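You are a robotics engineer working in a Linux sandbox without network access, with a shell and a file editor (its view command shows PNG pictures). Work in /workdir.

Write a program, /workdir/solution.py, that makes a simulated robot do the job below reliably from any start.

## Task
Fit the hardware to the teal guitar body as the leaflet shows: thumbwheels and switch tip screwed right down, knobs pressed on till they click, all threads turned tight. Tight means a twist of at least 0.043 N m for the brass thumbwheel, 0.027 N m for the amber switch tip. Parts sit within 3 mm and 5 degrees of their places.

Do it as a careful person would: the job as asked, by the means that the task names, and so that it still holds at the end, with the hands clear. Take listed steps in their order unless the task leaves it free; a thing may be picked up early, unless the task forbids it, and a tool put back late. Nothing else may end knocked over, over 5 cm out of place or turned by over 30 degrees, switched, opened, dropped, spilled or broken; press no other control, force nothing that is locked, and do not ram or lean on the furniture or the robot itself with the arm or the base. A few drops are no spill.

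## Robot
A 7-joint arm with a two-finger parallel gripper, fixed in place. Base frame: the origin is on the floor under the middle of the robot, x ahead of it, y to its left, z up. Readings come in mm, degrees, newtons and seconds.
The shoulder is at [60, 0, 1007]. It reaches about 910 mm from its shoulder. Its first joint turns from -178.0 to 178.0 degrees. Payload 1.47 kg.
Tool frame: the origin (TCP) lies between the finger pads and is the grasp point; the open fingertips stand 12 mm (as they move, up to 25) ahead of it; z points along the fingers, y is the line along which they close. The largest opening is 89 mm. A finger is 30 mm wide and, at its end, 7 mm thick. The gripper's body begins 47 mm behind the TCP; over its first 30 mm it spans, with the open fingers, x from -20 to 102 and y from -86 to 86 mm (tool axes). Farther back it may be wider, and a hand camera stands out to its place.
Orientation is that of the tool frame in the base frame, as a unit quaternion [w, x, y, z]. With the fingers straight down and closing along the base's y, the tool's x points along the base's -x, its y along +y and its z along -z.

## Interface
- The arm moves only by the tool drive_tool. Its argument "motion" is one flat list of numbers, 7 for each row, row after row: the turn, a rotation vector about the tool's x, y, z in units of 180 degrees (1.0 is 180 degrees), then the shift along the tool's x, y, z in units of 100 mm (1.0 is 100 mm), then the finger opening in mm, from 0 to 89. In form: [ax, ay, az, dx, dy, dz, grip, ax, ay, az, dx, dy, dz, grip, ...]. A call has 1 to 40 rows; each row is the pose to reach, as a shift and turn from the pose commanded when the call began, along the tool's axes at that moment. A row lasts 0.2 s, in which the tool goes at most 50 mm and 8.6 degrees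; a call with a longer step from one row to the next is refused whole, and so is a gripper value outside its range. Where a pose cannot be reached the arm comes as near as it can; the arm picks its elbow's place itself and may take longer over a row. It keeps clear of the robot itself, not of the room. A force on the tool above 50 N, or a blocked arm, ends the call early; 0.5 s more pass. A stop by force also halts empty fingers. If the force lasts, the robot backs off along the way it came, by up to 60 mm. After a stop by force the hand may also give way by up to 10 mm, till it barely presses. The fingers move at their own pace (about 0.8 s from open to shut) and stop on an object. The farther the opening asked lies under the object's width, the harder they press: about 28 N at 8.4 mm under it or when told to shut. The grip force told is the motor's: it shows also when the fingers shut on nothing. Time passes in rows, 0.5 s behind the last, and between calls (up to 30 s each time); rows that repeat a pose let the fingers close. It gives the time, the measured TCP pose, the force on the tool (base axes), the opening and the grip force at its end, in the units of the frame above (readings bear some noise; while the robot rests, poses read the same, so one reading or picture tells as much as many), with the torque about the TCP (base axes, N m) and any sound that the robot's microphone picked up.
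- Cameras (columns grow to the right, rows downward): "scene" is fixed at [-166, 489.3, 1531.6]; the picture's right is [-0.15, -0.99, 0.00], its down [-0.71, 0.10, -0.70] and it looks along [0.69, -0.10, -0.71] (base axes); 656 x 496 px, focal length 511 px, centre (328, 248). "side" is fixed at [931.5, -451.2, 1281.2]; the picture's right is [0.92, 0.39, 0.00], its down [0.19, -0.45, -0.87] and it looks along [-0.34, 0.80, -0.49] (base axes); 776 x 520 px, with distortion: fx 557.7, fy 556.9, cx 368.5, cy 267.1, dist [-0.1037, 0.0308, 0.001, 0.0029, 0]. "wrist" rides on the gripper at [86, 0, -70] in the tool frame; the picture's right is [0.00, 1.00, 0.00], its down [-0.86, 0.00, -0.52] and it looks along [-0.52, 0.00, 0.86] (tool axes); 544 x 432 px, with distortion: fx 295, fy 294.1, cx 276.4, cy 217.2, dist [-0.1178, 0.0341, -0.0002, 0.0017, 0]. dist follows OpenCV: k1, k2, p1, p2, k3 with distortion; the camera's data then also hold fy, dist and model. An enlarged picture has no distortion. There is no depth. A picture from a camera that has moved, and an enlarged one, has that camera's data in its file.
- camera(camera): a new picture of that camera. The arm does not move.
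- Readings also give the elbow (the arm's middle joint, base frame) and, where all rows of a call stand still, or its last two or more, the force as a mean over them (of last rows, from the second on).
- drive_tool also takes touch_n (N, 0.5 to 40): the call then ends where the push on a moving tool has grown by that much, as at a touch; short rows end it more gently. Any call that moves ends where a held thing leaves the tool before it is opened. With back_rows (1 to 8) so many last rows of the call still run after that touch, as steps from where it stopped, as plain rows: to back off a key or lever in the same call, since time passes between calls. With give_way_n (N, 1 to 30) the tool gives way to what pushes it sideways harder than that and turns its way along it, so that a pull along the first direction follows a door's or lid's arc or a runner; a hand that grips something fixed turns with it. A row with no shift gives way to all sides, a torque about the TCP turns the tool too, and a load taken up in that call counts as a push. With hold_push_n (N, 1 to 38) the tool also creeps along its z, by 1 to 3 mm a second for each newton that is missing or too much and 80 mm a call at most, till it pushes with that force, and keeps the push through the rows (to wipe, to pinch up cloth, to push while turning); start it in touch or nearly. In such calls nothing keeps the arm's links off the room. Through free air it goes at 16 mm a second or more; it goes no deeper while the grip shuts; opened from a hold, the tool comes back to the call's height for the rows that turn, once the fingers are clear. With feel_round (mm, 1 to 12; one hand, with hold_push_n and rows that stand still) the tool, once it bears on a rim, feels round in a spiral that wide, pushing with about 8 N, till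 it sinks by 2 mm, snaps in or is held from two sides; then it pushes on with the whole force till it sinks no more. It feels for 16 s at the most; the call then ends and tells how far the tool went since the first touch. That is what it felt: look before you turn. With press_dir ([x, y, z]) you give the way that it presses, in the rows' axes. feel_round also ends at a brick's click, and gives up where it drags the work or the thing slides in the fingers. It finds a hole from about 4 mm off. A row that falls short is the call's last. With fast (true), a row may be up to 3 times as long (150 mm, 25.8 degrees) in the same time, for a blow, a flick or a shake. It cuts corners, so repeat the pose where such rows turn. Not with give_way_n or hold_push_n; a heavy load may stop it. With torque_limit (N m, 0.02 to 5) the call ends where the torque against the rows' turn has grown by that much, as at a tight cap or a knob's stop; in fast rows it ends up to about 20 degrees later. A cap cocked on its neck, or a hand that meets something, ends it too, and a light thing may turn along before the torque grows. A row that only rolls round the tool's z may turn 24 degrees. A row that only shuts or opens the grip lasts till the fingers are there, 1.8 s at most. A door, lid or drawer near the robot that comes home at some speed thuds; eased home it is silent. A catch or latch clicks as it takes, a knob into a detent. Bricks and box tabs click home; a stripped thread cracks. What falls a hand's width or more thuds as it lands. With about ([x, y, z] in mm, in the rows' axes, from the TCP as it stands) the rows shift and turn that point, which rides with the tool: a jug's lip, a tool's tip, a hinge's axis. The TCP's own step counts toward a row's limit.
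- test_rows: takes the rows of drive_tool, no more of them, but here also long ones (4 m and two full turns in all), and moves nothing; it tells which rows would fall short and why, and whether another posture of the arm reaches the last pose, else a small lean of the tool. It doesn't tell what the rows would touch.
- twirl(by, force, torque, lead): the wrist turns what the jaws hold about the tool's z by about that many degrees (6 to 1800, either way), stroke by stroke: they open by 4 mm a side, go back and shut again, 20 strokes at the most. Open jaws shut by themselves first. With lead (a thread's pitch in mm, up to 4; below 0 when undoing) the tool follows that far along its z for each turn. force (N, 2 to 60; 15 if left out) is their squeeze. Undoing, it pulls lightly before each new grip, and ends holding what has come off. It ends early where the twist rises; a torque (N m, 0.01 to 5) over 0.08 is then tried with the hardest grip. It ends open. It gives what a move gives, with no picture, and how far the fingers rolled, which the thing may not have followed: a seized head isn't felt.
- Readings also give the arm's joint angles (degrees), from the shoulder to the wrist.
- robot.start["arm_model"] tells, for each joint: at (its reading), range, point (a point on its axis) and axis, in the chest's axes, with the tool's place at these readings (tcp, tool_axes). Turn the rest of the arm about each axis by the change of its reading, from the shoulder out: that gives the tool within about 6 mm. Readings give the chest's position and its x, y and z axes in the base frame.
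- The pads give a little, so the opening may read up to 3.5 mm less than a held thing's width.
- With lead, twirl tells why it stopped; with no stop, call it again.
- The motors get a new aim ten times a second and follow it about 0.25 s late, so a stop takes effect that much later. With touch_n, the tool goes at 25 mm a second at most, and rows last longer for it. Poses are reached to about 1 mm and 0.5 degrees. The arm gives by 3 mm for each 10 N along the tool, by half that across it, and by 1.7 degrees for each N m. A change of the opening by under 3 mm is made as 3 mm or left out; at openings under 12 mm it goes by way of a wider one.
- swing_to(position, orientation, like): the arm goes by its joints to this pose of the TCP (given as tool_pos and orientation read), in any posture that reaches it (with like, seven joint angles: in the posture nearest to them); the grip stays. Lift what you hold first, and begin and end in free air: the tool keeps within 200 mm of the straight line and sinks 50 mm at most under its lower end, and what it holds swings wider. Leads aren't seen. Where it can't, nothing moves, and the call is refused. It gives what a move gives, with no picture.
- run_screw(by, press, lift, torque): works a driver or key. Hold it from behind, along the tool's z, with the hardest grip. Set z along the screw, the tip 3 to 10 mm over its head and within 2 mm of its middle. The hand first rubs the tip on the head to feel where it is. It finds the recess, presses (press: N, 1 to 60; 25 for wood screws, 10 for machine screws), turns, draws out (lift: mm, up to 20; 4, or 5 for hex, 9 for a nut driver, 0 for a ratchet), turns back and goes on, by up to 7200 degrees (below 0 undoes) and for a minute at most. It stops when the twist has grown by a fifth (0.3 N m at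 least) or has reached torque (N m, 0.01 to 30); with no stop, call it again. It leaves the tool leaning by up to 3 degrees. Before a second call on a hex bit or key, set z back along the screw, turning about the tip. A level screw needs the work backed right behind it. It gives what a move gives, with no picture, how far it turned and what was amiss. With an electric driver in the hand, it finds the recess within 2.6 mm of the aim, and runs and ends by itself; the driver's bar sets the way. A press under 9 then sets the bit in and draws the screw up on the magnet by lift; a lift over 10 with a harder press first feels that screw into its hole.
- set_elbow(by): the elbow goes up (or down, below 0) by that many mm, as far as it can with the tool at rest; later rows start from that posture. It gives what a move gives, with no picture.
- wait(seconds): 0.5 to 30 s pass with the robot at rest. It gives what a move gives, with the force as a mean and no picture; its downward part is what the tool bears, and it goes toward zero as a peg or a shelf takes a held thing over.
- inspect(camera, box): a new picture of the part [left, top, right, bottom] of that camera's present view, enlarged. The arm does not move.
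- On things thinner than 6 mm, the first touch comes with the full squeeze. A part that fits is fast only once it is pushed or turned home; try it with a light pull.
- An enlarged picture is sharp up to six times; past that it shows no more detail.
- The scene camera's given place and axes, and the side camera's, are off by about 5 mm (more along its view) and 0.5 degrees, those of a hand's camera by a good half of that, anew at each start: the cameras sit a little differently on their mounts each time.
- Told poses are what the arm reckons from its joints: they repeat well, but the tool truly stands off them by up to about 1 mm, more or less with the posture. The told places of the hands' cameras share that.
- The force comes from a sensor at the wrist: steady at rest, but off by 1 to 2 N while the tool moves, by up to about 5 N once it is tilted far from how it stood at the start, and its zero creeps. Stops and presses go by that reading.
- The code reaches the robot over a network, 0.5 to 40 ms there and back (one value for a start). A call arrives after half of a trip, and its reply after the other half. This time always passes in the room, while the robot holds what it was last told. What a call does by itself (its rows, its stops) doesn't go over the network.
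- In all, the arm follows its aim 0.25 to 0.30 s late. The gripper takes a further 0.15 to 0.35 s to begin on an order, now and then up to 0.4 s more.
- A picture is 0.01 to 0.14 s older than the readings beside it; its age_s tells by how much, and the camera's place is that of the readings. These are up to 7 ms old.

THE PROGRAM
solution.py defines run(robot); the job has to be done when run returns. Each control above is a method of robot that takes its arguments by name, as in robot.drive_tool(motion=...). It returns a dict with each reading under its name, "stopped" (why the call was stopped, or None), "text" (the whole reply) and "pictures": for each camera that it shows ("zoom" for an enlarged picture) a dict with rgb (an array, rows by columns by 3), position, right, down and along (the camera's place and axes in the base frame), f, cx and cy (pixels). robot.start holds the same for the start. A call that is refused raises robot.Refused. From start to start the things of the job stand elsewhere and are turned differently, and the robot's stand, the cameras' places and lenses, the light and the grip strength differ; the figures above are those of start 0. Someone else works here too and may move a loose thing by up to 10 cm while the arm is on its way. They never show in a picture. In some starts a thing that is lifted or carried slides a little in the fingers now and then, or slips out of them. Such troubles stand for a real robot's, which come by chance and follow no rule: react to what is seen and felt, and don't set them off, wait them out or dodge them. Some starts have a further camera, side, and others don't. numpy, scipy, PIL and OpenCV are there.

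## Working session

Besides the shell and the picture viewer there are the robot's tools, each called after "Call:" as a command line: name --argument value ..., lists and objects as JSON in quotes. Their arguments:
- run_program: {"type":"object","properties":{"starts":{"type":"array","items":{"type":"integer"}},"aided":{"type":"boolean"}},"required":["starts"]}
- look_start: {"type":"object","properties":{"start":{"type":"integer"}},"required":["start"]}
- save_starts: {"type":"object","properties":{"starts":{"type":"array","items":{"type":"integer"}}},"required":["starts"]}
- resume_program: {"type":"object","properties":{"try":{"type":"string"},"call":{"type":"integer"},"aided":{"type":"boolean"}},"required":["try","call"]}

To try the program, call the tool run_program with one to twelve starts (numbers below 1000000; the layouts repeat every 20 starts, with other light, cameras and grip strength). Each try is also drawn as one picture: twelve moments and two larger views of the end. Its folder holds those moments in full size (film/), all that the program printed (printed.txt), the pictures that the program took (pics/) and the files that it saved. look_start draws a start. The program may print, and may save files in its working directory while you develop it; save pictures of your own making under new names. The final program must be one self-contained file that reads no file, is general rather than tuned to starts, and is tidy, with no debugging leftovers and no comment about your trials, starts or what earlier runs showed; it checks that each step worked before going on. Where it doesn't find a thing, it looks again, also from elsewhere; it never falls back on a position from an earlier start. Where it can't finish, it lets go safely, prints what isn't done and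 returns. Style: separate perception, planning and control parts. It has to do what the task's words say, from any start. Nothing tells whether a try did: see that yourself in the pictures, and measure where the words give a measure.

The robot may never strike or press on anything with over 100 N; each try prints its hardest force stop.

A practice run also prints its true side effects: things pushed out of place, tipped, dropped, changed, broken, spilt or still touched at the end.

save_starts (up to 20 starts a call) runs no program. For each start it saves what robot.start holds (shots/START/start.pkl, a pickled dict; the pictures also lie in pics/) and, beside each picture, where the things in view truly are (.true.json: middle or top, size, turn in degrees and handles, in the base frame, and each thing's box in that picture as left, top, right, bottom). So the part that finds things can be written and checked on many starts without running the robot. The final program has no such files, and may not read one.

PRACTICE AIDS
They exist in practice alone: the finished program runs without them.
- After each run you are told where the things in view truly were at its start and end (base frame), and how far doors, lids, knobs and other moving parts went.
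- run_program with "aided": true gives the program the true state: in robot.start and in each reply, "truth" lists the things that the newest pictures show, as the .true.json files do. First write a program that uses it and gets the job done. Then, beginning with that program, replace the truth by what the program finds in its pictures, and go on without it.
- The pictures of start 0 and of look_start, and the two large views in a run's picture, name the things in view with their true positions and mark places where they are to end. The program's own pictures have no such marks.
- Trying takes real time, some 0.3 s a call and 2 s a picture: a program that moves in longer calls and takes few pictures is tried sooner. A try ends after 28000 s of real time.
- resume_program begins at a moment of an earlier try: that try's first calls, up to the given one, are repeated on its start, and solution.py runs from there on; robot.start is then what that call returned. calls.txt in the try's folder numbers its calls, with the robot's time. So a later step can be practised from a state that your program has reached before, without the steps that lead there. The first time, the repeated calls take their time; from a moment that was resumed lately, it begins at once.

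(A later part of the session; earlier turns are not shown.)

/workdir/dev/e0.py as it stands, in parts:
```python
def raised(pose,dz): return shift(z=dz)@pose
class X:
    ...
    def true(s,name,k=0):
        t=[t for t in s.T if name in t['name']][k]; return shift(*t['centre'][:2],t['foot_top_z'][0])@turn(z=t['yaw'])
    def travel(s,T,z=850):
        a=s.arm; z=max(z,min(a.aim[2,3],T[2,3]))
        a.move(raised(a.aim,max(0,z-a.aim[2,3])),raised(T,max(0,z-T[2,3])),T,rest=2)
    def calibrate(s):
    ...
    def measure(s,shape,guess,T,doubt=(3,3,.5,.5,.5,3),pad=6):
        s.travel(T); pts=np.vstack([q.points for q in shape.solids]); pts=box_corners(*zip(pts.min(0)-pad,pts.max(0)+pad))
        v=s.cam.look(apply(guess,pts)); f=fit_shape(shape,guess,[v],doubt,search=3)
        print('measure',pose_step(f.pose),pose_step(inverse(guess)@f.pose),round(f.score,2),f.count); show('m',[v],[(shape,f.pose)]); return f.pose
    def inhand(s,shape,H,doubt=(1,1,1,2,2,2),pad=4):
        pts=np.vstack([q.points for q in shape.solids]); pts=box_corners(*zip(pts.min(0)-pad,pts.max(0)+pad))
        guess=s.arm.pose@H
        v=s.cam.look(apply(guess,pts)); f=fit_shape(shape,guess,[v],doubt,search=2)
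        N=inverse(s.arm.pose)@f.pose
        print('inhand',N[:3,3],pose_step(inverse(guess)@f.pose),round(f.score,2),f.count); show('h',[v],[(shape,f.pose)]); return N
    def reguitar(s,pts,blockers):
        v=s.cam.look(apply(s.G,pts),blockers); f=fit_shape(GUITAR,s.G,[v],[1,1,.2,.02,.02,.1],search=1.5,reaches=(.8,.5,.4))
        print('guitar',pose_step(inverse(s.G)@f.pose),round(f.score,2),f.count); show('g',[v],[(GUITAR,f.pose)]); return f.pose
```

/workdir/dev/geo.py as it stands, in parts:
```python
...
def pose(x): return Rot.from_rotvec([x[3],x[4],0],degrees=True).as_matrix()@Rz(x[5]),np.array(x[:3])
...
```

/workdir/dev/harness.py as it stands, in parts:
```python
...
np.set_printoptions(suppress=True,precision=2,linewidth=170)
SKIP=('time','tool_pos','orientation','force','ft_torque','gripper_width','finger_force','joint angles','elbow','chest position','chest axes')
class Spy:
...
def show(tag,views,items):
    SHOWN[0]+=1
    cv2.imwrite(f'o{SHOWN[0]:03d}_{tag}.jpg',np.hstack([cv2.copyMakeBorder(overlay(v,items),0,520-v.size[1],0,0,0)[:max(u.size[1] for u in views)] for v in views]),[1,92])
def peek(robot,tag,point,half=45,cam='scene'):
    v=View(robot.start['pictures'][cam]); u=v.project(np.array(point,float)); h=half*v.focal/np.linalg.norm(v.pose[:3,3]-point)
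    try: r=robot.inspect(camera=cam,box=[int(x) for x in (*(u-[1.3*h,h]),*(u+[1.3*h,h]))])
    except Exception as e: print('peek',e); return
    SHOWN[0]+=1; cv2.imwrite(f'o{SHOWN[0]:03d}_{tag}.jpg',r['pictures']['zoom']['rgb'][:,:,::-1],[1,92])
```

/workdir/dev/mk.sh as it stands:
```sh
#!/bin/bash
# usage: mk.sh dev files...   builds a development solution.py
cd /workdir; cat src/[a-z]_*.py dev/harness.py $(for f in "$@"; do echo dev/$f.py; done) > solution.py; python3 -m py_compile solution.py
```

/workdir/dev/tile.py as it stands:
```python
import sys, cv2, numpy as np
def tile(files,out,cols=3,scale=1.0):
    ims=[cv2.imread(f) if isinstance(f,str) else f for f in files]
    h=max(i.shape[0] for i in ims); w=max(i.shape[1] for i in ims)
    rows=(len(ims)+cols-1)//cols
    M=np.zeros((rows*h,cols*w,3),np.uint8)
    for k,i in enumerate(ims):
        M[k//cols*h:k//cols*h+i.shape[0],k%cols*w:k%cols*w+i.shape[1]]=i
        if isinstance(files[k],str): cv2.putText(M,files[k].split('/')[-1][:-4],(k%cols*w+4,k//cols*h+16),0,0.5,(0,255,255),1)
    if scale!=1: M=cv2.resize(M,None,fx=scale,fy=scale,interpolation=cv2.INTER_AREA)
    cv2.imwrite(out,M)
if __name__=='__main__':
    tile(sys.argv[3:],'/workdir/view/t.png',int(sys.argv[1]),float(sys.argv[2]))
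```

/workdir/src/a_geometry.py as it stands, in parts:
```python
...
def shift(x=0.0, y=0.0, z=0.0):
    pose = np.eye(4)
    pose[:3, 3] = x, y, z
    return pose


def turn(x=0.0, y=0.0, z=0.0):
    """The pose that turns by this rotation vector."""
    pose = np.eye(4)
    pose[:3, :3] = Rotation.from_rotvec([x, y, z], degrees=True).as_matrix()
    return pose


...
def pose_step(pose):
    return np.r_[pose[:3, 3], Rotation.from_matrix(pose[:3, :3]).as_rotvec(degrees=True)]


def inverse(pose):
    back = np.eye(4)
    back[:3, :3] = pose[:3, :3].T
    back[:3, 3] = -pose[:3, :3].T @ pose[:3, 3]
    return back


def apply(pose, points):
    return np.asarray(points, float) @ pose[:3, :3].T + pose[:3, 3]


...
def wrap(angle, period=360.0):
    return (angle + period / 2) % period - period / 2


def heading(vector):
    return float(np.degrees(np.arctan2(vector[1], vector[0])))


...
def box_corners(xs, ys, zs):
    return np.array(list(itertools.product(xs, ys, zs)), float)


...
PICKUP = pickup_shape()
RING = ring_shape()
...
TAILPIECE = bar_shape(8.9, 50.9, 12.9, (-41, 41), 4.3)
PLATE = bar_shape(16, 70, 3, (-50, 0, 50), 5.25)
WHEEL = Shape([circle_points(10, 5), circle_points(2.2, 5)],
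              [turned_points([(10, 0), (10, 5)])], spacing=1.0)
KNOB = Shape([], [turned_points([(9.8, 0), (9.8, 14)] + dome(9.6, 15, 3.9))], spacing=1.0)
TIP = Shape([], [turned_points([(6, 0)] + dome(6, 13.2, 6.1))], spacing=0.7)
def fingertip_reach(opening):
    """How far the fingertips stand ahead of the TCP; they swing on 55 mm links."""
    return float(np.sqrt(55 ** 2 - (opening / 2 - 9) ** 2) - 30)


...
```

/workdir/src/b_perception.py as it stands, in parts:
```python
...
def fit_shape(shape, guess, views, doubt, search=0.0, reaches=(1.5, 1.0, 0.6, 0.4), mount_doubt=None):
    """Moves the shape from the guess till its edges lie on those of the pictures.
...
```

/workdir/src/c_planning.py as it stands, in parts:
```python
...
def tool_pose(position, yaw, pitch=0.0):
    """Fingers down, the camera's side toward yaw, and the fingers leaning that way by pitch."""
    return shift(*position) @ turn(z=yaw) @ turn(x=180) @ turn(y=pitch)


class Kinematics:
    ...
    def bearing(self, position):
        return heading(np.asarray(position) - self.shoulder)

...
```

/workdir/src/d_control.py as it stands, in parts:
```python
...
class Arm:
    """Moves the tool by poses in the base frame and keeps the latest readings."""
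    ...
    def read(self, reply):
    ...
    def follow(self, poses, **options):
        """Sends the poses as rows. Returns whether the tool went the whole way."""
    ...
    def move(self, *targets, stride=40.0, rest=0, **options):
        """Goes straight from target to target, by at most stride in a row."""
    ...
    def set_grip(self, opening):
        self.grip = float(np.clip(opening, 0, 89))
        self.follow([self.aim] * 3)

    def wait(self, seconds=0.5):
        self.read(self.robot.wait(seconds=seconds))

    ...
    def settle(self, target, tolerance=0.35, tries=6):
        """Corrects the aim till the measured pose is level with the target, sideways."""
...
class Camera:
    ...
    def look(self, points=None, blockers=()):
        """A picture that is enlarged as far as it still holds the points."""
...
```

```bash
cd /workdir; cat runs/006_start4/printed.txt | cut -c1-330 | tail -40; python3 dev/tile.py 4 0.7 runs/006_start4/o00[3-9]*.jpg runs/006_start4/o010*.jpg
```

```text
   [2] drive 4r g88.9 t5.4 p[367.7,-52.0,941.0] F[-0.7,-0.4,0.3] T[0.05,-0.09,0.02] w88.9/0.1 q[-9,-51,-5,170,4,37,-17] ['mean force: [-0.78, -0.36, 0.01]', "joints allow a turn about the tool's z of: [50.0, -210.0]"] 
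   [4] drive 7r g88.9 t7.4 p[423.2,-50.4,878.0] F[0.2,0.0,-0.1] T[-0.02,0.03,0.0] w88.9/0.0 q[-9,-5,2,137,-1,58,-9] ['mean force: [0.28, 0.01, -0.12]', "joints allow a turn about the tool's z of: [180.0, -160.0]"] 
   [6] drive 13r g88.9 t10.6 p[392.0,-33.2,883.5] F[0.2,-0.2,0.0] T[0.04,0.03,0.0] w88.9/0.1 q[0,-20,-6,151,-2,48,-86] ['mean force: [0.2, -0.07, 0.03]', "joints allow a turn about the tool's z of: [310.0, -130.0]"] 
   [8] drive 11r g88.9 t13.4 p[373.7,-41.0,883.2] F[0.1,-0.3,0.0] T[0.04,0.0,-0.01] w88.9/0.1 q[11,-25,-19,154,-10,50,-152] ['mean force: [0.0, -0.13, -0.05]', "joints allow a turn about the tool's z of: [360.0, -60.0]"] 
   [10] drive 14r g88.9 t16.8 p[402.5,-39.1,883.6] F[0.1,-0.2,0.2] T[0.04,0.0,0.01] w88.9/0.1 q[-4,-18,-2,150,-1,48,-48] ["joints allow a turn about the tool's z of: [270.0, -170.0]"] 
   [11] drive 16r g88.9 t20.5 p[394.4,-66.6,882.8] F[-0.1,-0.2,-0.1] T[0.02,-0.01,0.0] w88.9/0.0 q[-24,-19,12,150,6,48,52] ['mean force: [-0.07, -0.24, 0.01]', "joints allow a turn about the tool's z of: [170.0, -240.0]"] 
   [13] drive 11r g88.9 t23.3 p[374.7,-61.1,883.2] F[0.1,-0.1,0.0] T[0.01,0.0,0.01] w88.9/0.0 q[-34,-24,23,154,12,50,117] ['mean force: [0.14, -0.09, -0.08]', "joints allow a turn about the tool's z of: [100.0, -350.0]"] 
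calib [ 2.96  0.39 -3.59  0.16 -0.38  0.5 ] [ 420.38 -110.54  783.5    -0.11   -0.24  -88.49] 0.7628330084470435
   [15] drive 18r g88.9 t27.9 p[403.6,-49.2,879.5] F[-0.2,-0.1,0.1] T[0.02,-0.04,0.01] w88.9/0.0 q[-11,-16,3,149,1,47,-11] ["joints allow a turn about the tool's z of: [230.0, -170.0]"] 
   [16] drive 3r g32.0 t29.8 p[403.9,-49.0,879.7] F[-0.1,-0.1,0.0] T[0.01,-0.03,0.01] w32.0/0.0 q[-11,-16,3,149,1,47,-11] ['mean force: [-0.05, -0.12, 0.1]', "joints allow a turn about the tool's z of: [230.0, -170.0]"] 
   [17] drive 11r g32.0 t32.6 p[435.8,178.2,810.7] F[-0.2,-0.1,0.1] T[-0.01,-0.06,0.0] w32.0/0.1 q[3,6,22,140,-4,35,26] ['mean force: [0.06, -0.08, -0.13]', "joints allow a turn about the tool's z of: [150.0, -240.0]"] 
measure [436.01 175.68 755.51  -0.18   0.17 -87.04] [ 1.32 -0.05  0.51 -0.22  0.   -0.04] 0.95 147
   [19] drive 2r g32.0 t33.6 p[436.4,177.0,787.6] F[0.1,-0.2,0.0] T[0.03,0.0,0.01] w32.0/0.1 q[4,10,21,140,-7,31,28] ["joints allow a turn about the tool's z of: [150.0, -240.0]"] 
   [20] drive 2r g32.0 touch_n=4 t34.7 p[436.3,177.0,779.7] F[0.2,-0.2,0.0] T[0.02,0.01,0.0] w32.0/0.0 q[4,11,20,140,-8,30,29] ["joints allow a turn about the tool's z of: [150.0, -240.0]"] 
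   [21] drive 2r g32.0 t35.6 p[435.9,175.4,778.9] F[0.0,-0.2,0.0] T[0.03,-0.01,0.0] w32.0/0.1 q[4,11,20,140,-8,30,29] ["joints allow a turn about the tool's z of: [150.0, -240.0]"] 
H [ 0.08 -0.28 23.39]
   [22] drive 3r g14.0 t37.4 p[435.9,175.4,778.9] F[0.1,-0.4,0.1] T[0.05,-0.01,-0.01] w20.2/21.9 q[4,11,20,140,-8,30,29] ['mean force: [0.02, -0.27, 0.03]', "joints allow a turn about the tool's z of: [150.0, -240.0]"] 
   [23] wait seconds=0.5 t38.4 p[435.9,175.4,778.9] F[0.1,-0.3,0.1] T[0.04,0.0,-0.01] w20.2/21.4 q[4,11,20,140,-8,30,29] ['mean force: [0.01, -0.4, 0.04]'] 
   [25] drive 3r g14.0 t39.6 p[436.0,175.4,790.9] F[0.0,-0.3,0.0] T[0.03,-0.03,0.0] w20.2/22.1 q[4,9,21,140,-6,32,28] ["joints allow a turn about the tool's z of: [150.0, -240.0]"] 
   [26] drive 12r g14.0 t42.5 p[381.6,-58.4,842.5] F[0.0,-0.2,-0.2] T[0.03,-0.02,0.01] w19.4/21.0 q[-14,-16,4,156,2,40,-13] ['mean force: [0.12, -0.24, -0.37]', "joints allow a turn about the tool's z of: [230.0, -170.0]"] 
inhand [ 0.14  0.9  22.73] [ 1.18  0.04  0.66 -0.27 -0.34  0.06] 1.0 101
guitar [ 0.01  0.14 -0.01  0.   -0.   -0.  ] 0.94 47
T [381.96 -58.54 829.97]
   [29] drive 2r g14.0 t43.7 p[381.9,-57.7,832.0] F[0.1,-0.2,0.1] T[0.01,-0.01,0.0] w19.4/20.8 q[-14,-14,4,156,2,37,-13] ["joints allow a turn about the tool's z of: [230.0, -170.0]"] 
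   [30] drive 2r g14.0 t44.6 p[382.5,-58.3,832.1] F[0.0,-0.3,0.1] T[0.03,-0.01,0.01] w19.4/21.2 q[-14,-14,4,156,2,37,-13] ["joints allow a turn about the tool's z of: [230.0, -170.0]"] 
   [31] drive 2r g14.0 t45.6 p[382.5,-58.3,832.0] F[0.0,-0.3,0.0] T[0.03,-0.02,0.01] w19.4/21.2 q[-14,-14,4,156,2,37,-13] ["joints allow a turn about the tool's z of: [230.0, -170.0]"] 
   [32] drive 2r g14.0 t46.5 p[381.4,-58.9,831.9] F[0.0,-0.3,0.0] T[0.03,-0.02,0.01] w19.4/21.4 q[-14,-14,4,156,2,37,-13] ["joints allow a turn about the tool's z of: [230.0, -170.0]"] 
   [33] drive 2r g14.0 t47.5 p[381.4,-58.9,831.9] F[0.0,-0.2,0.1] T[0.03,-0.02,0.01] w19.4/21.2 q[-14,-14,4,156,2,37,-13] ["joints allow a turn about the tool's z of: [230.0, -170.0]"] 
   [34] drive 2r g14.0 t48.4 p[382.4,-58.4,831.9] F[0.0,-0.3,-0.1] T[0.04,-0.02,0.0] w19.4/21.3 q[-14,-13,4,156,2,38,-13] ["joints allow a turn about the tool's z of: [230.0, -170.0]"] 
   [35] drive 2r g14.0 t49.4 p[382.2,-58.4,832.0] F[0.0,-0.3,-0.2] T[0.04,-0.02,0.01] w19.4/21.3 q[-14,-14,4,156,2,37,-14] ["joints allow a turn about the tool's z of: [230.0, -170.0]"] 
   [36] wait seconds=0.5 t50.4 p[382.2,-58.4,831.9] F[0.0,-0.2,-0.2] T[0.02,-0.02,0.02] w19.4/20.8 q[-14,-14,4,156,2,37,-14] ['mean force: [0.06, -0.25, -0.21]'] 
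   [37] drive 8r g14.0 touch_n=4 t52.5 p[382.2,-58.5,824.1] F[0.0,-0.3,0.1] T[0.03,0.01,0.01] w19.4/21.8 q[-14,-12,4,157,1,36,-14] ["joints allow a turn about the tool's z of: [230.0, -170.0]"] 
   [38] wait seconds=0.5 t53.5 p[382.2,-58.5,824.1] F[0.1,-0.3,-0.1] T[0.03,0.0,0.02] w19.4/20.9 q[-14,-12,4,157,1,36,-14] ['mean force: [0.1, -0.25, -0.05]'] 
depth [ 0.24  0.04 -5.87]
   [40] twirl by=360 force=15 lead=0.7 t74.5 p[382.1,-58.7,820.0] F[0.2,-0.4,0.1] T[0.03,-0.04,0.01] w3.6/25.6 q[-33,-12,24,157,9,35,11] ['mean force: [0.1, -0.36, 0.21]', 'fingers rolled: 210.0', 'strokes: 2', 'stopped: the grip shut on nothing'] the grip shut on nothing
depth [ 0.14 -0.16 -9.97]
   [42] twirl by=360 force=15 lead=0.7 t93.8 p[382.0,-59.0,819.5] F[0.0,-0.3,-0.2] T[0.04,0.0,0.0] w13.0/0.1 q[-68,-21,61,156,30,39,175] ['mean force: [0.11, -0.33, -0.11]', 'fingers rolled: 360.0', 'strokes: 3'] 
depth [  0.04  -0.46 -10.47]
   [44] twirl by=360 force=15 lead=0.7 t121.7 p[381.7,-59.4,818.8] F[0.1,-0.3,-0.1] T[0.04,0.0,0.01] w13.0/0.0 q[-68,-21,62,156,31,39,175] ['mean force: [0.18, -0.46, -0.16]', 'fingers rolled: 360.0', 'strokes: 3'] 
depth [ -0.26  -0.86 -11.17]
```

View /workdir/view/t.png

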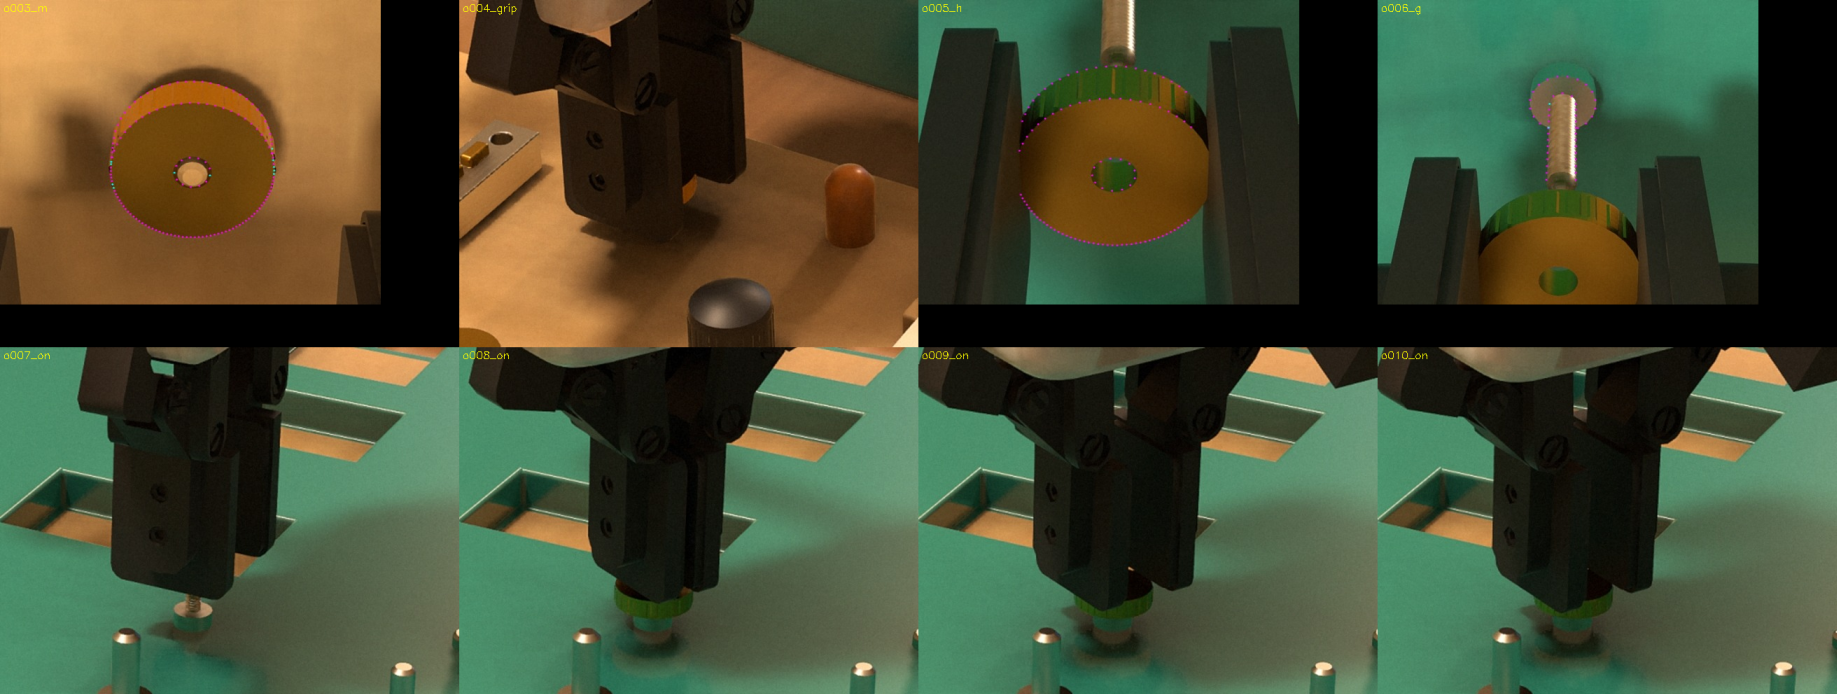

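View /workdir/start0/pics/000_scene.png

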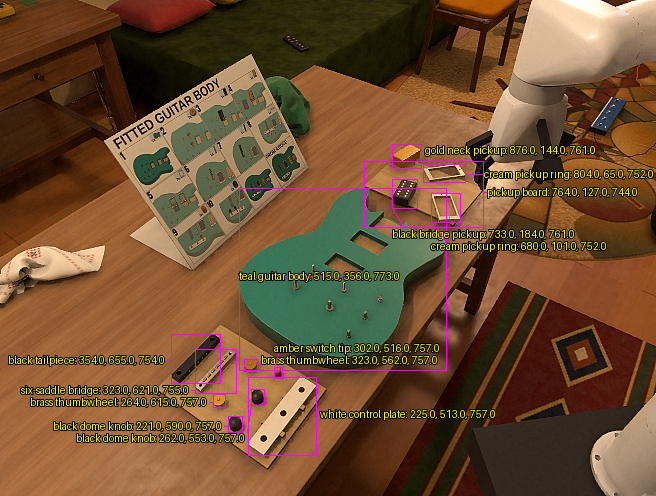

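```bash
cd /workdir; python3 - <<'E'
import re
s=open('dev/harness.py').read()
s=s.replace("SKIP=('time',","SKIP=('mean force',\"joints allow a turn about the tool's z of\",'time',")
open('dev/harness.py','w').write(s)
E
cat > dev/e2.py <<'E'

def run(robot):
    print(os.path.exists('/workdir/src/a_geometry.py'), os.getcwd(), list(robot.start.keys()))
    r=Spy(robot); a=Arm(r); a.grip=14
    a.move(raised(a.aim,-16),stride=1,touch_n=3); a.wait()
    z0=a.pose[2,3]; print('contact',z0)
    for k in range(7):
        # one stroke of 240 degrees in 60-degree pieces
        if k==0:
            a.set_grip(28); a.follow([a.aim@turn(z=-20*j) for j in range(1,7)]); a.set_grip(14)
        for j in range(4):
            a.follow([a.aim@turn(z=15*i) for i in range(1,5)],hold_push_n=3,torque_limit=0.08)
            if a.reply['stopped']: break
        st=a.reply['stopped']
        a.wait(); print('depth',a.pose[2,3]-z0)
        a.set_grip(28)
        if st: break
        a.follow([a.aim@turn(z=-20*j) for j in range(1,13)]); a.set_grip(14)
    a.move(raised(a.aim,40))
E
dev/mk.sh e0 e2; cat runs/006_start4/calls.txt | sed -n 34,42p | cut -c1-150
```

```text
34 48.4 s drive_tool
35 49.4 s drive_tool
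36 50.4 s wait
37 52.5 s drive_tool
38 53.5 s wait
39 53.5 s inspect
40 74.5 s twirl
41 74.5 s inspect
42 93.8 s twirl
```

Call:
resume_program --try "006_start4" --call 38 --aided true

```text
start 4: the program ran to its end; ended at 121 s after 42 calls; force stops 0; side effects: none; picture: runs/007_start4/film.png
truly, at the start (base frame, mm): teal guitar body middle [421.0, -123.0, 773.0], turned -88.0 degrees; black bridge pickup middle [490.0, -410.0, 761.0], turned -90.0 degrees; cream pickup ring middle [370.0, -410.0, 752.0], turned -90.0 degrees; gold neck pickup middle [536.0, -487.0, 761.0], turned 63.0 degrees; cream pickup ring middle [311.0, -531.0, 750.0], turned -47.0 degrees; six-saddle bridge middle [478.0, 219.0, 755.0], turned 3.0 degrees; black tailpiece middle [524.0, 222.0, 754.0], turned 3.0 degrees; white control plate middle [332.0, 212.0, 757.0], turned -87.0 degrees; brass thumbwheel middle [432.0, 257.0, 757.0], turned -87.0 degrees; black dome knob middle [383.0, 269.0, 757.0], turned -87.0 degrees; brass thumbwheel middle [436.0, 177.0, 757.0], turned -87.0 degrees; black dome knob middle [386.0, 215.0, 757.0], turned -87.0 degrees; amber switch tip middle [389.0, 160.0, 757.0], turned -87.0 degrees; guitar hardware leaflet middle [794.0, -158.0, 873.0], turned -84.0 degrees; pickup board middle [430.0, -450.0, 744.0], turned -90.0 degrees
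truly, at the end (base frame, mm): teal guitar body middle [421.0, -123.0, 773.0], turned -88.0 degrees; black bridge pickup middle [490.0, -410.0, 761.0], turned -90.0 degrees; cream pickup ring middle [370.0, -410.0, 752.0], turned -90.0 degrees; gold neck pickup middle [536.0, -487.0, 761.0], turned 63.0 degrees; cream pickup ring middle [311.0, -531.0, 750.0], turned -47.0 degrees; six-saddle bridge middle [478.0, 219.0, 755.0], turned 3.0 degrees; black tailpiece middle [524.0, 221.0, 754.0], turned 3.0 degrees; white control plate middle [332.0, 211.0, 757.0], turned -87.0 degrees; brass thumbwheel middle [432.0, 256.0, 757.0], turned -87.0 degrees; black dome knob middle [383.0, 269.0, 757.0], turned -87.0 degrees; brass thumbwheel middle [382.0, -58.0, 789.0], turned -60.0 degrees; black dome knob middle [386.0, 214.0, 757.0], turned -87.0 degrees; amber switch tip middle [389.0, 159.0, 757.0], turned -87.0 degrees; hardware board middle [422.0, 216.0, 750.0], turned -87.0 degrees; pickup board middle [430.0, -450.0, 744.0], turned -90.0 degrees; guitar hardware leaflet middle [794.0, -158.0, 873.0], turned -84.0 degrees
,0.04,0.02] w19.4/21.1 q[-20,-10,10,157,3,32,106]  
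depth -3.300000000000068
   [27] drive 3r g28.0 t97.3 p[382.0,-58.4,808.3] F[0.1,-0.3,0.0] T[0.04,0.0,0.0] w27.7/0.1 q[-20,-10,10,157,3,32,105]  
   [28] drive 12r g28.0 t100.3 p[382.0,-58.3,808.1] F[0.1,-0.5,-0.1] T[0.06,0.0,0.0] w27.7/0.0 q[6,-10,-17,157,-5,32,-129]  
   [29] drive 3r g14.0 t102.4 p[381.9,-58.5,808.2] F[0.0,-0.5,-0.1] T[0.05,0.0,-0.01] w18.4/16.1 q[6,-10,-17,157,-5,32,-129]  
   [30] drive 4r g14.0 hold_push_n=3 torque_limit=0.08 t103.7 p[382.0,-58.5,808.1] F[-1.0,0.1,2.9] T[0.06,0.01,0.01] w18.4/16.1 q[0,-9,-10,157,-3,32,-70]  
   [31] drive 4r g14.0 hold_push_n=3 torque_limit=0.08 t105.1 p[382.0,-58.6,808.0] F[-1.1,-0.4,3.0] T[0.04,0.02,0.01] w18.4/16.2 q[-6,-9,-4,157,-1,32,-11]  
   [32] drive 4r g14.0 hold_push_n=3 torque_limit=0.08 t106.5 p[382.0,-58.6,807.8] F[-1.1,-0.3,2.9] T[0.04,0.0,0.01] w18.4/16.6 q[-12,-9,2,157,1,32,47]  
   [33] drive 4r g14.0 hold_push_n=3 torque_limit=0.08 t107.9 p[381.8,-58.5,807.9] F[-1.0,-0.3,3.0] T[0.06,0.02,0.01] w18.4/16.1 q[-19,-9,9,157,3,32,106]  
   [34] wait seconds=0.5 t108.9 p[381.8,-58.5,807.9] F[-1.0,-0.3,3.0] T[0.07,0.02,0.01] w18.4/16.3 q[-19,-9,9,157,3,32,106]  
depth -4.2000000000000455
   [35] drive 3r g28.0 t110.4 p[381.8,-58.6,806.9] F[-0.3,-0.5,0.7] T[0.04,0.01,0.0] w27.7/0.1 q[-18,-9,9,157,3,32,105]  
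   [36] drive 12r g28.0 t113.6 p[381.8,-58.8,807.0] F[0.1,-0.4,-0.1] T[0.05,-0.02,0.0] w27.7/0.0 q[7,-10,-18,158,-6,32,-129]  
   [37] drive 3r g14.0 t115.1 p[381.9,-58.8,807.2] F[0.3,-0.4,0.0] T[0.05,-0.01,0.0] w19.4/21.5 q[7,-10,-18,158,-6,32,-129]  
   [38] drive 4r g14.0 hold_push_n=3 torque_limit=0.08 t116.5 p[381.8,-58.8,807.1] F[-1.3,-0.7,3.0] T[0.04,0.0,0.02] w19.4/22.0 q[0,-9,-11,157,-4,32,-70]  
   [39] drive 4r g14.0 hold_push_n=3 torque_limit=0.08 t118.1 p[381.7,-58.6,807.1] F[0.0,-0.5,0.9] T[0.04,0.0,-0.04] w19.4/21.8 q[-4,-9,-7,158,-2,32,-31] ['stopped in row 4: the torque grew by the amount asked; the commanded pose is now the measured one'] stopped in row 4: the torque grew by the amount asked; the commanded pose is now the measured one
   [40] wait seconds=0.5 t119.1 p[381.7,-58.6,807.1] F[0.1,-0.5,0.3] T[0.06,-0.02,-0.04] w19.4/21.9 q[-4,-9,-7,158,-2,32,-31]  
depth -5.0
   [41] drive 3r g28.0 t120.6 p[381.7,-58.6,807.1] F[0.0,-0.5,-0.1] T[0.06,-0.02,0.02] w27.7/0.0 q[-4,-9,-7,158,-2,32,-31]  
   [42] drive 1r g28.0 t121.4 p[381.1,-59.0,847.2] F[-0.2,-0.5,0.0] T[0.06,-0.04,0.01] w27.7/0.1 q[-4,-16,-7,156,-3,41,-30]
```

```bash
cd /workdir; cat runs/007_start4/printed.txt | cut -c1-250 | head -34; ls runs/007_start4
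```

```text
True /workdir/runs/007_start4 ['stopped', 'text', 'time', 'tool_pos', 'orientation', 'force', 'mean force', 'ft_torque', 'gripper_width', 'finger_force', 'joint angles', 'elbow', 'chest position', 'chest axes', 'truth', 'pictures', 'arm_model']
   [1] drive 16r g14.0 touch_n=3 t56.7 p[382.0,-58.5,812.1] F[0.1,-0.4,0.3] T[0.04,0.01,0.0] w19.4/20.2 q[-14,-10,4,157,1,33,-14] ["stopped in row 13: the force on the tool changed by as much as was asked; the commanded pose now lies on the row's lin
   [2] wait seconds=0.5 t57.8 p[382.0,-58.5,812.1] F[0.1,-0.3,0.0] T[0.03,0.0,0.0] w19.4/20.6 q[-14,-10,4,157,1,33,-14]  
contact 812.1
   [3] drive 3r g28.0 t59.3 p[382.0,-58.5,812.2] F[0.1,-0.4,0.1] T[0.04,0.01,0.01] w28.8/0.1 q[-14,-10,4,157,1,33,-14]  
   [4] drive 6r g28.0 t61.0 p[381.8,-58.4,812.0] F[0.0,-0.3,0.2] T[0.02,-0.01,0.0] w28.8/0.2 q[0,-10,-11,157,-4,33,-130]  
   [5] drive 3r g14.0 t63.1 p[381.9,-58.5,812.0] F[0.2,-0.2,0.2] T[0.03,0.01,-0.01] w18.4/16.0 q[0,-10,-11,157,-4,33,-130]  
   [6] drive 4r g14.0 hold_push_n=3 torque_limit=0.08 t64.5 p[381.9,-58.6,811.9] F[-0.9,0.4,2.7] T[0.05,0.03,0.02] w18.4/16.4 q[-6,-10,-5,157,-1,33,-71]  
   [7] drive 4r g14.0 hold_push_n=3 torque_limit=0.08 t65.8 p[381.8,-58.5,811.8] F[-1.1,-0.2,3.0] T[0.03,0.04,0.0] w18.4/16.4 q[-12,-10,2,157,1,33,-13]  
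   [8] drive 4r g14.0 hold_push_n=3 torque_limit=0.08 t67.6 p[381.8,-58.4,811.7] F[-1.0,-0.1,3.1] T[0.04,0.04,0.02] w18.4/16.3 q[-18,-10,8,157,3,33,46]  
   [9] drive 4r g14.0 hold_push_n=3 torque_limit=0.08 t68.9 p[381.9,-58.4,811.6] F[-1.0,0.4,3.1] T[0.04,0.01,0.02] w18.4/16.1 q[-24,-10,15,157,5,33,104]  
   [10] wait seconds=0.5 t70.0 p[382.0,-58.3,811.4] F[-1.0,0.3,3.0] T[0.04,0.01,0.01] w18.4/16.6 q[-24,-10,15,157,5,33,104]  
depth -0.7000000000000455
   [11] drive 3r g28.0 t71.5 p[382.0,-58.4,810.5] F[0.1,-0.4,0.0] T[0.04,0.0,0.0] w28.1/0.0 q[-24,-10,15,157,5,32,104]  
   [12] drive 12r g28.0 t74.5 p[382.1,-58.6,810.4] F[0.1,-0.2,0.0] T[0.03,0.0,0.0] w28.1/0.1 q[3,-10,-14,157,-4,32,-129]  
   [13] drive 3r g14.0 t76.5 p[382.1,-58.6,810.5] F[0.1,-0.4,-0.1] T[0.06,0.0,0.0] w19.4/22.1 q[3,-10,-14,157,-4,33,-129]  
   [14] drive 4r g14.0 hold_push_n=3 torque_limit=0.08 t78.3 p[382.0,-58.6,810.3] F[-2.4,-0.3,5.6] T[0.03,0.04,0.01] w19.4/21.6 q[-4,-10,-7,157,-2,32,-71]  
   [15] drive 4r g14.0 hold_push_n=3 torque_limit=0.08 t79.6 p[382.0,-58.5,810.2] F[-1.2,0.0,2.8] T[0.05,-0.01,0.01] w19.4/21.4 q[-10,-10,-1,157,0,32,-12]  
   [16] drive 4r g14.0 hold_push_n=3 torque_limit=0.08 t81.0 p[382.0,-58.4,810.1] F[-1.3,-0.1,3.0] T[0.03,-0.01,0.02] w19.4/21.5 q[-16,-10,6,157,2,32,47]  
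   [17] drive 4r g14.0 hold_push_n=3 torque_limit=0.08 t82.3 p[382.0,-58.4,810.0] F[-1.0,-0.1,3.1] T[0.02,0.03,0.01] w19.4/21.2 q[-22,-10,12,157,4,32,105]  
   [18] wait seconds=0.5 t83.3 p[382.1,-58.4,810.0] F[-1.0,-0.1,3.1] T[0.03,0.03,0.0] w19.4/21.1 q[-22,-10,12,157,4,32,105]  
depth -2.1000000000000227
   [19] drive 3r g28.0 t84.9 p[381.8,-58.6,809.0] F[0.2,-0.3,0.1] T[0.05,0.02,0.01] w27.7/0.1 q[-22,-10,12,157,4,32,105]  
   [20] drive 12r g28.0 t87.8 p[382.0,-59.0,809.4] F[0.0,-0.3,0.0] T[0.04,0.0,0.01] w27.7/0.0 q[5,-10,-16,157,-5,32,-129]  
   [21] drive 3r g14.0 t89.4 p[381.8,-58.8,809.3] F[0.0,-0.4,-0.2] T[0.06,-0.01,0.01] w19.4/21.4 q[5,-10,-16,157,-5,32,-129]  
   [22] drive 4r g14.0 hold_push_n=3 torque_limit=0.08 t90.7 p[381.7,-58.8,809.2] F[-1.5,-0.9,3.0] T[0.04,-0.01,0.01] w19.4/21.8 q[-2,-10,-9,157,-3,32,-70]  
   [23] drive 4r g14.0 hold_push_n=3 torque_limit=0.08 t92.1 p[381.6,-58.7,809.0] F[-1.0,-0.1,2.9] T[0.05,0.04,0.02] w19.4/21.2 q[-8,-10,-3,157,-1,32,-12]  
   [24] drive 4r g14.0 hold_push_n=3 torque_limit=0.08 t93.4 p[381.7,-58.6,808.9] F[-1.2,-0.4,3.1] T[0.02,0.01,0.01] w19.4/20.5 q[-14,-10,4,157,1,32,47]  
   [25] drive 4r g14.0 hold_push_n=3 torque_limit=0.08 t94.8 p[381.8,-58.5,808.8] F[-1.0,-0.4,3.0] T[0.02,0.05,0.02] w19.4/21.4 q[-20,-10,10,157,3,32,106]  
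   [26] wait seconds=0.5 t95.8 p[381.8,-58.5,808.8] F[-1.1,-0.6,3.0] T[0.04,0.04,0.02] w19.4/21.1 q[-20,-10,10,157,3,32,106]  
depth -3.300000000000068
   [27] drive 3r g28.0 t97.3 p[382.0,-58.4,808.3] F[0.1,-0.3,0.0] T[0.04,0.0,0.0] w27.7/0.1 q[-20,-10,10,157,3,32,105]  
   [28] drive 12r g28.0 t100.3 p[382.0,-58.3,808.1] F[0.1,-0.5,-0.1] T[0.06,0.0,0.0] w27.7/0.0 q[6,-10,-17,157,-5,32,-129]  
   [29] drive 3r g14.0 t102.4 p[381.9,-58.5,808.2] F[0.0,-0.5,-0.1] T[0.05,0.0,-0.01] w18.4/16.1 q[6,-10,-17,157,-5,32,-129]  
calls.txt
film
film.png
printed.txt
solution.py
```

```bash
cd /workdir; cat > dev/e3.py <<'E'

def bounds(shape,pad):
    pts=np.vstack([q.points for q in shape.solids]); return box_corners(*zip(pts.min(0)-pad,pts.max(0)+pad))
def fit_part(x,shape,name,k,goal,width,tipz,entry,yaw_goal,press=8,squeeze=6,release=True):
    """tipz: fingertip height above the part's bottom; entry: height (guitar frame) where the part's bottom meets the first feature"""
    a=x.arm; P=x.true(name,k)
    round_=shape in (WHEEL,KNOB,TIP)
    if round_: P=shift(*P[:3,3])@turn(z=yaw_goal-90)
    yaw=heading(P[:3,1]); b=x.kin.bearing(P[:3,3])
    if abs(wrap(yaw-b))>90: P=P@turn(z=180); yaw=heading(P[:3,1])
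    h=np.vstack([q.points for q in shape.solids])[:,2].max()
    a.grip=width+12; tip=fingertip_reach(width)
    P=x.measure(shape,P,tool_pose(P[:3,3]+(0,0,tip+h+18),yaw),doubt=(3,3,.5,.5,.5,3))
    if not round_: yaw=heading(P[:3,1])
    T=tool_pose(P[:3,3]+(0,0,tip+tipz),yaw)
    a.move(raised(T,h-tipz+3),rest=1); a.move(T,touch_n=4,rest=1); a.settle(T,tries=2)
    H=inverse(a.pose)@P; print(name,'H',H[:3,3])
    a.set_grip(width-squeeze); a.wait()
    a.move(raised(a.aim,12),stride=4)
    top=goal.copy(); top[2,3]=entry
    if abs(wrap(heading((x.G@top)[:3,1])-yaw_goal))>90: top=top@turn(z=180)
    def target(G):
        T=G@top@inverse(H)
        if round_: T=tool_pose((0,0,0),yaw_goal); T=shift(*((G@top)[:3,3]-apply(T,H[:3,3])))@T
        return T
    x.travel(raised(target(x.G),12),z=875)
    H=x.inhand(shape,H)
    G=x.reguitar(apply(goal,bounds(shape,12)),[(shape,a.pose@H)])
    T=target(G); print('T',T[:3,3])
    a.move(raised(T,2),rest=1); a.settle(raised(T,2),tries=3); a.wait()
    a.move(raised(a.aim,-(entry-goal[2,3])-8),stride=2,touch_n=press); a.wait()
    print(name,'bottom at',(inverse(G)@a.pose@H)[:3,3])
    peek(x.robot,'on',(G@goal)[:3,3],60)
    if release:
        a.set_grip(width+10); a.move(raised(a.aim,40),rest=1)
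        v=x.cam.look(apply(G@goal,bounds(shape,8))); f=fit_shape(shape,G@goal,[v],(1,1,3,1,1,1),search=3); show('end',[v],[(shape,f.pose)])
        print(name,'ends at',pose_step(inverse(G)@f.pose),f.score)
    return H
def save_state(x): pickle.dump((x.G,x.cam.error,x.T,x.yaw),open('state.pkl','wb'))
def run(robot):
    x=X(robot); a=x.arm; x.calibrate(); x.G[2,3]=782; save_state(x)
    # finger pictures over the plain top
    x.travel(tool_pose(apply(x.G,(-110,85,75)),x.yaw+90),z=860); pics=[]
    for g in (89,60,40,20):
        a.set_grip(g); a.wait()
        for s in (-1,1):
            v=x.cam.look(apply(a.pose,box_corners((-18,18),(s*(g/2-3),s*(g/2+14)),(-15,28)))); pics.append((v,a.pose,a.opening))
    pickle.dump([(v.image.astype(np.uint8),v.focal,v.centre,v.told,p,o) for v,p,o in pics],open('fingers.pkl','wb'))
    Y=x.yaw+90
    fit_part(x,PICKUP,'black bridge pickup',0,shift(0,0,-18),38,19,0,Y)
    fit_part(x,RING,'ring',0,shift(0,0,0),47,1.5,12,Y)
    fit_part(x,TAILPIECE,'tailpiece',0,shift(-102,0,3),18,3,21,Y)
    fit_part(x,PLATE,'plate',0,shift(-80,-105,0)@turn(z=90),32,-1,18,Y-90)
    fit_part(x,KNOB,'knob',1,shift(-80,-105,3),19.6,6,17,Y,press=3,release=False)
E
dev/mk.sh e0 e3
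```

```text
(no output)
```

Call:
run_program --starts '[4]' --aided true

```text
start 4: the program ran to its end; ended at 168 s after 138 calls; force stops 0; side effects: dome knob is still touched; picture: runs/008_start4/film.png
truly, at the start (base frame, mm): teal guitar body middle [421.0, -123.0, 773.0], turned -88.0 degrees; black bridge pickup middle [490.0, -410.0, 761.0], turned -90.0 degrees; cream pickup ring middle [370.0, -410.0, 752.0], turned -90.0 degrees; gold neck pickup middle [536.0, -487.0, 761.0], turned 63.0 degrees; cream pickup ring middle [311.0, -531.0, 750.0], turned -47.0 degrees; six-saddle bridge middle [478.0, 219.0, 755.0], turned 3.0 degrees; black tailpiece middle [524.0, 222.0, 754.0], turned 3.0 degrees; white control plate middle [332.0, 212.0, 757.0], turned -87.0 degrees; brass thumbwheel middle [432.0, 257.0, 757.0], turned -87.0 degrees; black dome knob middle [383.0, 269.0, 757.0], turned -87.0 degrees; brass thumbwheel middle [436.0, 177.0, 757.0], turned -87.0 degrees; black dome knob middle [386.0, 215.0, 757.0], turned -87.0 degrees; amber switch tip middle [389.0, 160.0, 757.0], turned -87.0 degrees; guitar hardware leaflet middle [794.0, -158.0, 873.0], turned -84.0 degrees; pickup board middle [430.0, -450.0, 744.0], turned -90.0 degrees
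truly, at the end (base frame, mm): teal guitar body middle [421.0, -123.0, 773.0], turned -88.0 degrees; black bridge pickup middle [420.0, -110.0, 783.0], turned -88.0 degrees; cream pickup ring middle [420.0, -110.0, 786.0], turned -88.0 degrees; gold neck pickup middle [536.0, -487.0, 761.0], turned 63.0 degrees; cream pickup ring middle [310.0, -531.0, 750.0], turned -47.0 degrees; six-saddle bridge middle [478.0, 219.0, 755.0], turned 3.0 degrees; black tailpiece middle [418.0, -7.0, 791.0], turned -88.0 degrees; white control plate middle [333.0, 212.0, 757.0], turned -87.0 degrees; brass thumbwheel middle [432.0, 257.0, 757.0], turned -87.0 degrees; black dome knob middle [383.0, 270.0, 757.0], turned -87.0 degrees; brass thumbwheel middle [436.0, 177.0, 757.0], turned -87.0 degrees; black dome knob middle [313.0, -33.0, 807.0], turned -87.0 degrees; amber switch tip middle [389.0, 160.0, 757.0], turned -87.0 degrees; hardware board middle [422.0, 216.0, 750.0], turned -87.0 degrees; pickup board middle [430.0, -450.0, 744.0], turned -90.0 degrees
.03,0.03,0.0] w41.8/0.0 q[-24,-26,20,171,15,35,72]  
   [120] drive 2r g42.0 t147.8 p[314.5,-32.9,847.1] F[0.0,-0.4,0.0] T[0.06,-0.03,0.01] w41.8/0.1 q[-23,-35,18,168,14,46,72]  
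plate ends at [ -80.14 -104.92    0.65    0.05    0.02   89.91] 0.1178343949044586
   [122] drive 17r g31.6 t151.9 p[385.4,214.8,808.8] F[0.1,-0.2,-0.1] T[0.02,0.01,0.01] w31.7/0.0 q[2,2,31,145,-2,34,33]  
measure [386.06 213.44 748.49   0.16  -0.06 -87.82] [1.56 0.01 0.49 0.14 0.06 0.18] 0.96 93
   [124] drive 2r g31.6 t152.9 p[385.4,213.8,794.3] F[0.0,-0.3,0.0] T[0.03,-0.01,0.0] w31.7/0.0 q[2,4,30,145,-5,31,35]  
   [125] drive 2r g31.6 touch_n=4 t154.3 p[385.9,213.8,778.1] F[0.2,-0.3,-0.2] T[0.03,0.0,0.03] w31.7/0.1 q[3,8,29,146,-8,28,37]  
   [126] drive 2r g31.6 t155.3 p[386.3,212.5,779.6] F[0.1,-0.2,0.0] T[0.02,0.0,0.01] w31.7/0.1 q[3,7,29,146,-8,28,37]  
   [127] drive 2r g31.6 t156.2 p[385.7,213.7,779.4] F[0.1,-0.2,-0.2] T[0.01,-0.01,0.0] w31.7/0.0 q[3,7,30,146,-7,28,36]  
knob H [ 0.47  0.4  30.91]
   [128] drive 3r g13.6 t158.3 p[385.7,213.7,779.4] F[0.0,-0.3,-0.1] T[0.03,-0.03,0.0] w19.4/21.8 q[3,7,30,146,-7,28,36]  
   [129] wait seconds=0.5 t159.3 p[385.7,213.7,779.4] F[0.1,-0.4,-0.2] T[0.05,-0.02,0.0] w19.4/21.6 q[3,7,30,146,-7,28,36]  
   [130] drive 3r g13.6 t160.5 p[386.0,214.1,791.7] F[0.1,-0.5,-0.1] T[0.06,0.01,0.01] w19.4/21.4 q[2,5,30,145,-4,30,34]  
   [131] drive 13r g13.6 t163.6 p[312.6,-33.2,841.7] F[0.1,-0.3,0.0] T[0.05,0.01,0.0] w19.4/21.4 q[-11,-32,4,169,3,44,-12]  
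inhand [ 1.03  0.99 30.49] [ 0.59  0.55  0.41  0.26  0.69 -0.05] 0.95 66
guitar [ 0.15 -0.83  0.02 -0.    0.    0.01] 0.94 18
T [311.35 -32.54 829.06]
   [134] drive 2r g13.6 t164.7 p[311.4,-32.6,830.4] F[0.1,-0.4,0.0] T[0.06,0.0,0.01] w19.4/21.5 q[-11,-31,4,170,3,41,-12]  
   [135] wait seconds=0.5 t165.8 p[311.5,-32.7,830.6] F[0.2,-0.4,0.1] T[0.06,0.02,0.01] w19.4/21.8 q[-11,-31,4,170,3,41,-12]  
   [136] drive 12r g13.6 touch_n=3 t166.9 p[312.0,-32.6,828.8] F[0.5,0.0,0.1] T[0.07,0.0,0.01] w19.4/21.8 q[-11,-30,4,170,3,41,-12] ["stopped in row 3: the force on the tool changed by as much as was asked; the commanded pose now lies on the row's line, as far along as the tool got"] stopped in row 3: the force on the tool changed by as much as was asked; the commanded pose now lies on the row's line, as far along as the tool got
   [137] wait seconds=0.5 t167.9 p[312.0,-32.7,828.8] F[0.1,-0.4,-0.1] T[0.06,0.01,-0.01] w19.4/21.9 q[-11,-30,4,170,3,41,-12]  
knob bottom at [ -79.71 -104.48   16.74]
```

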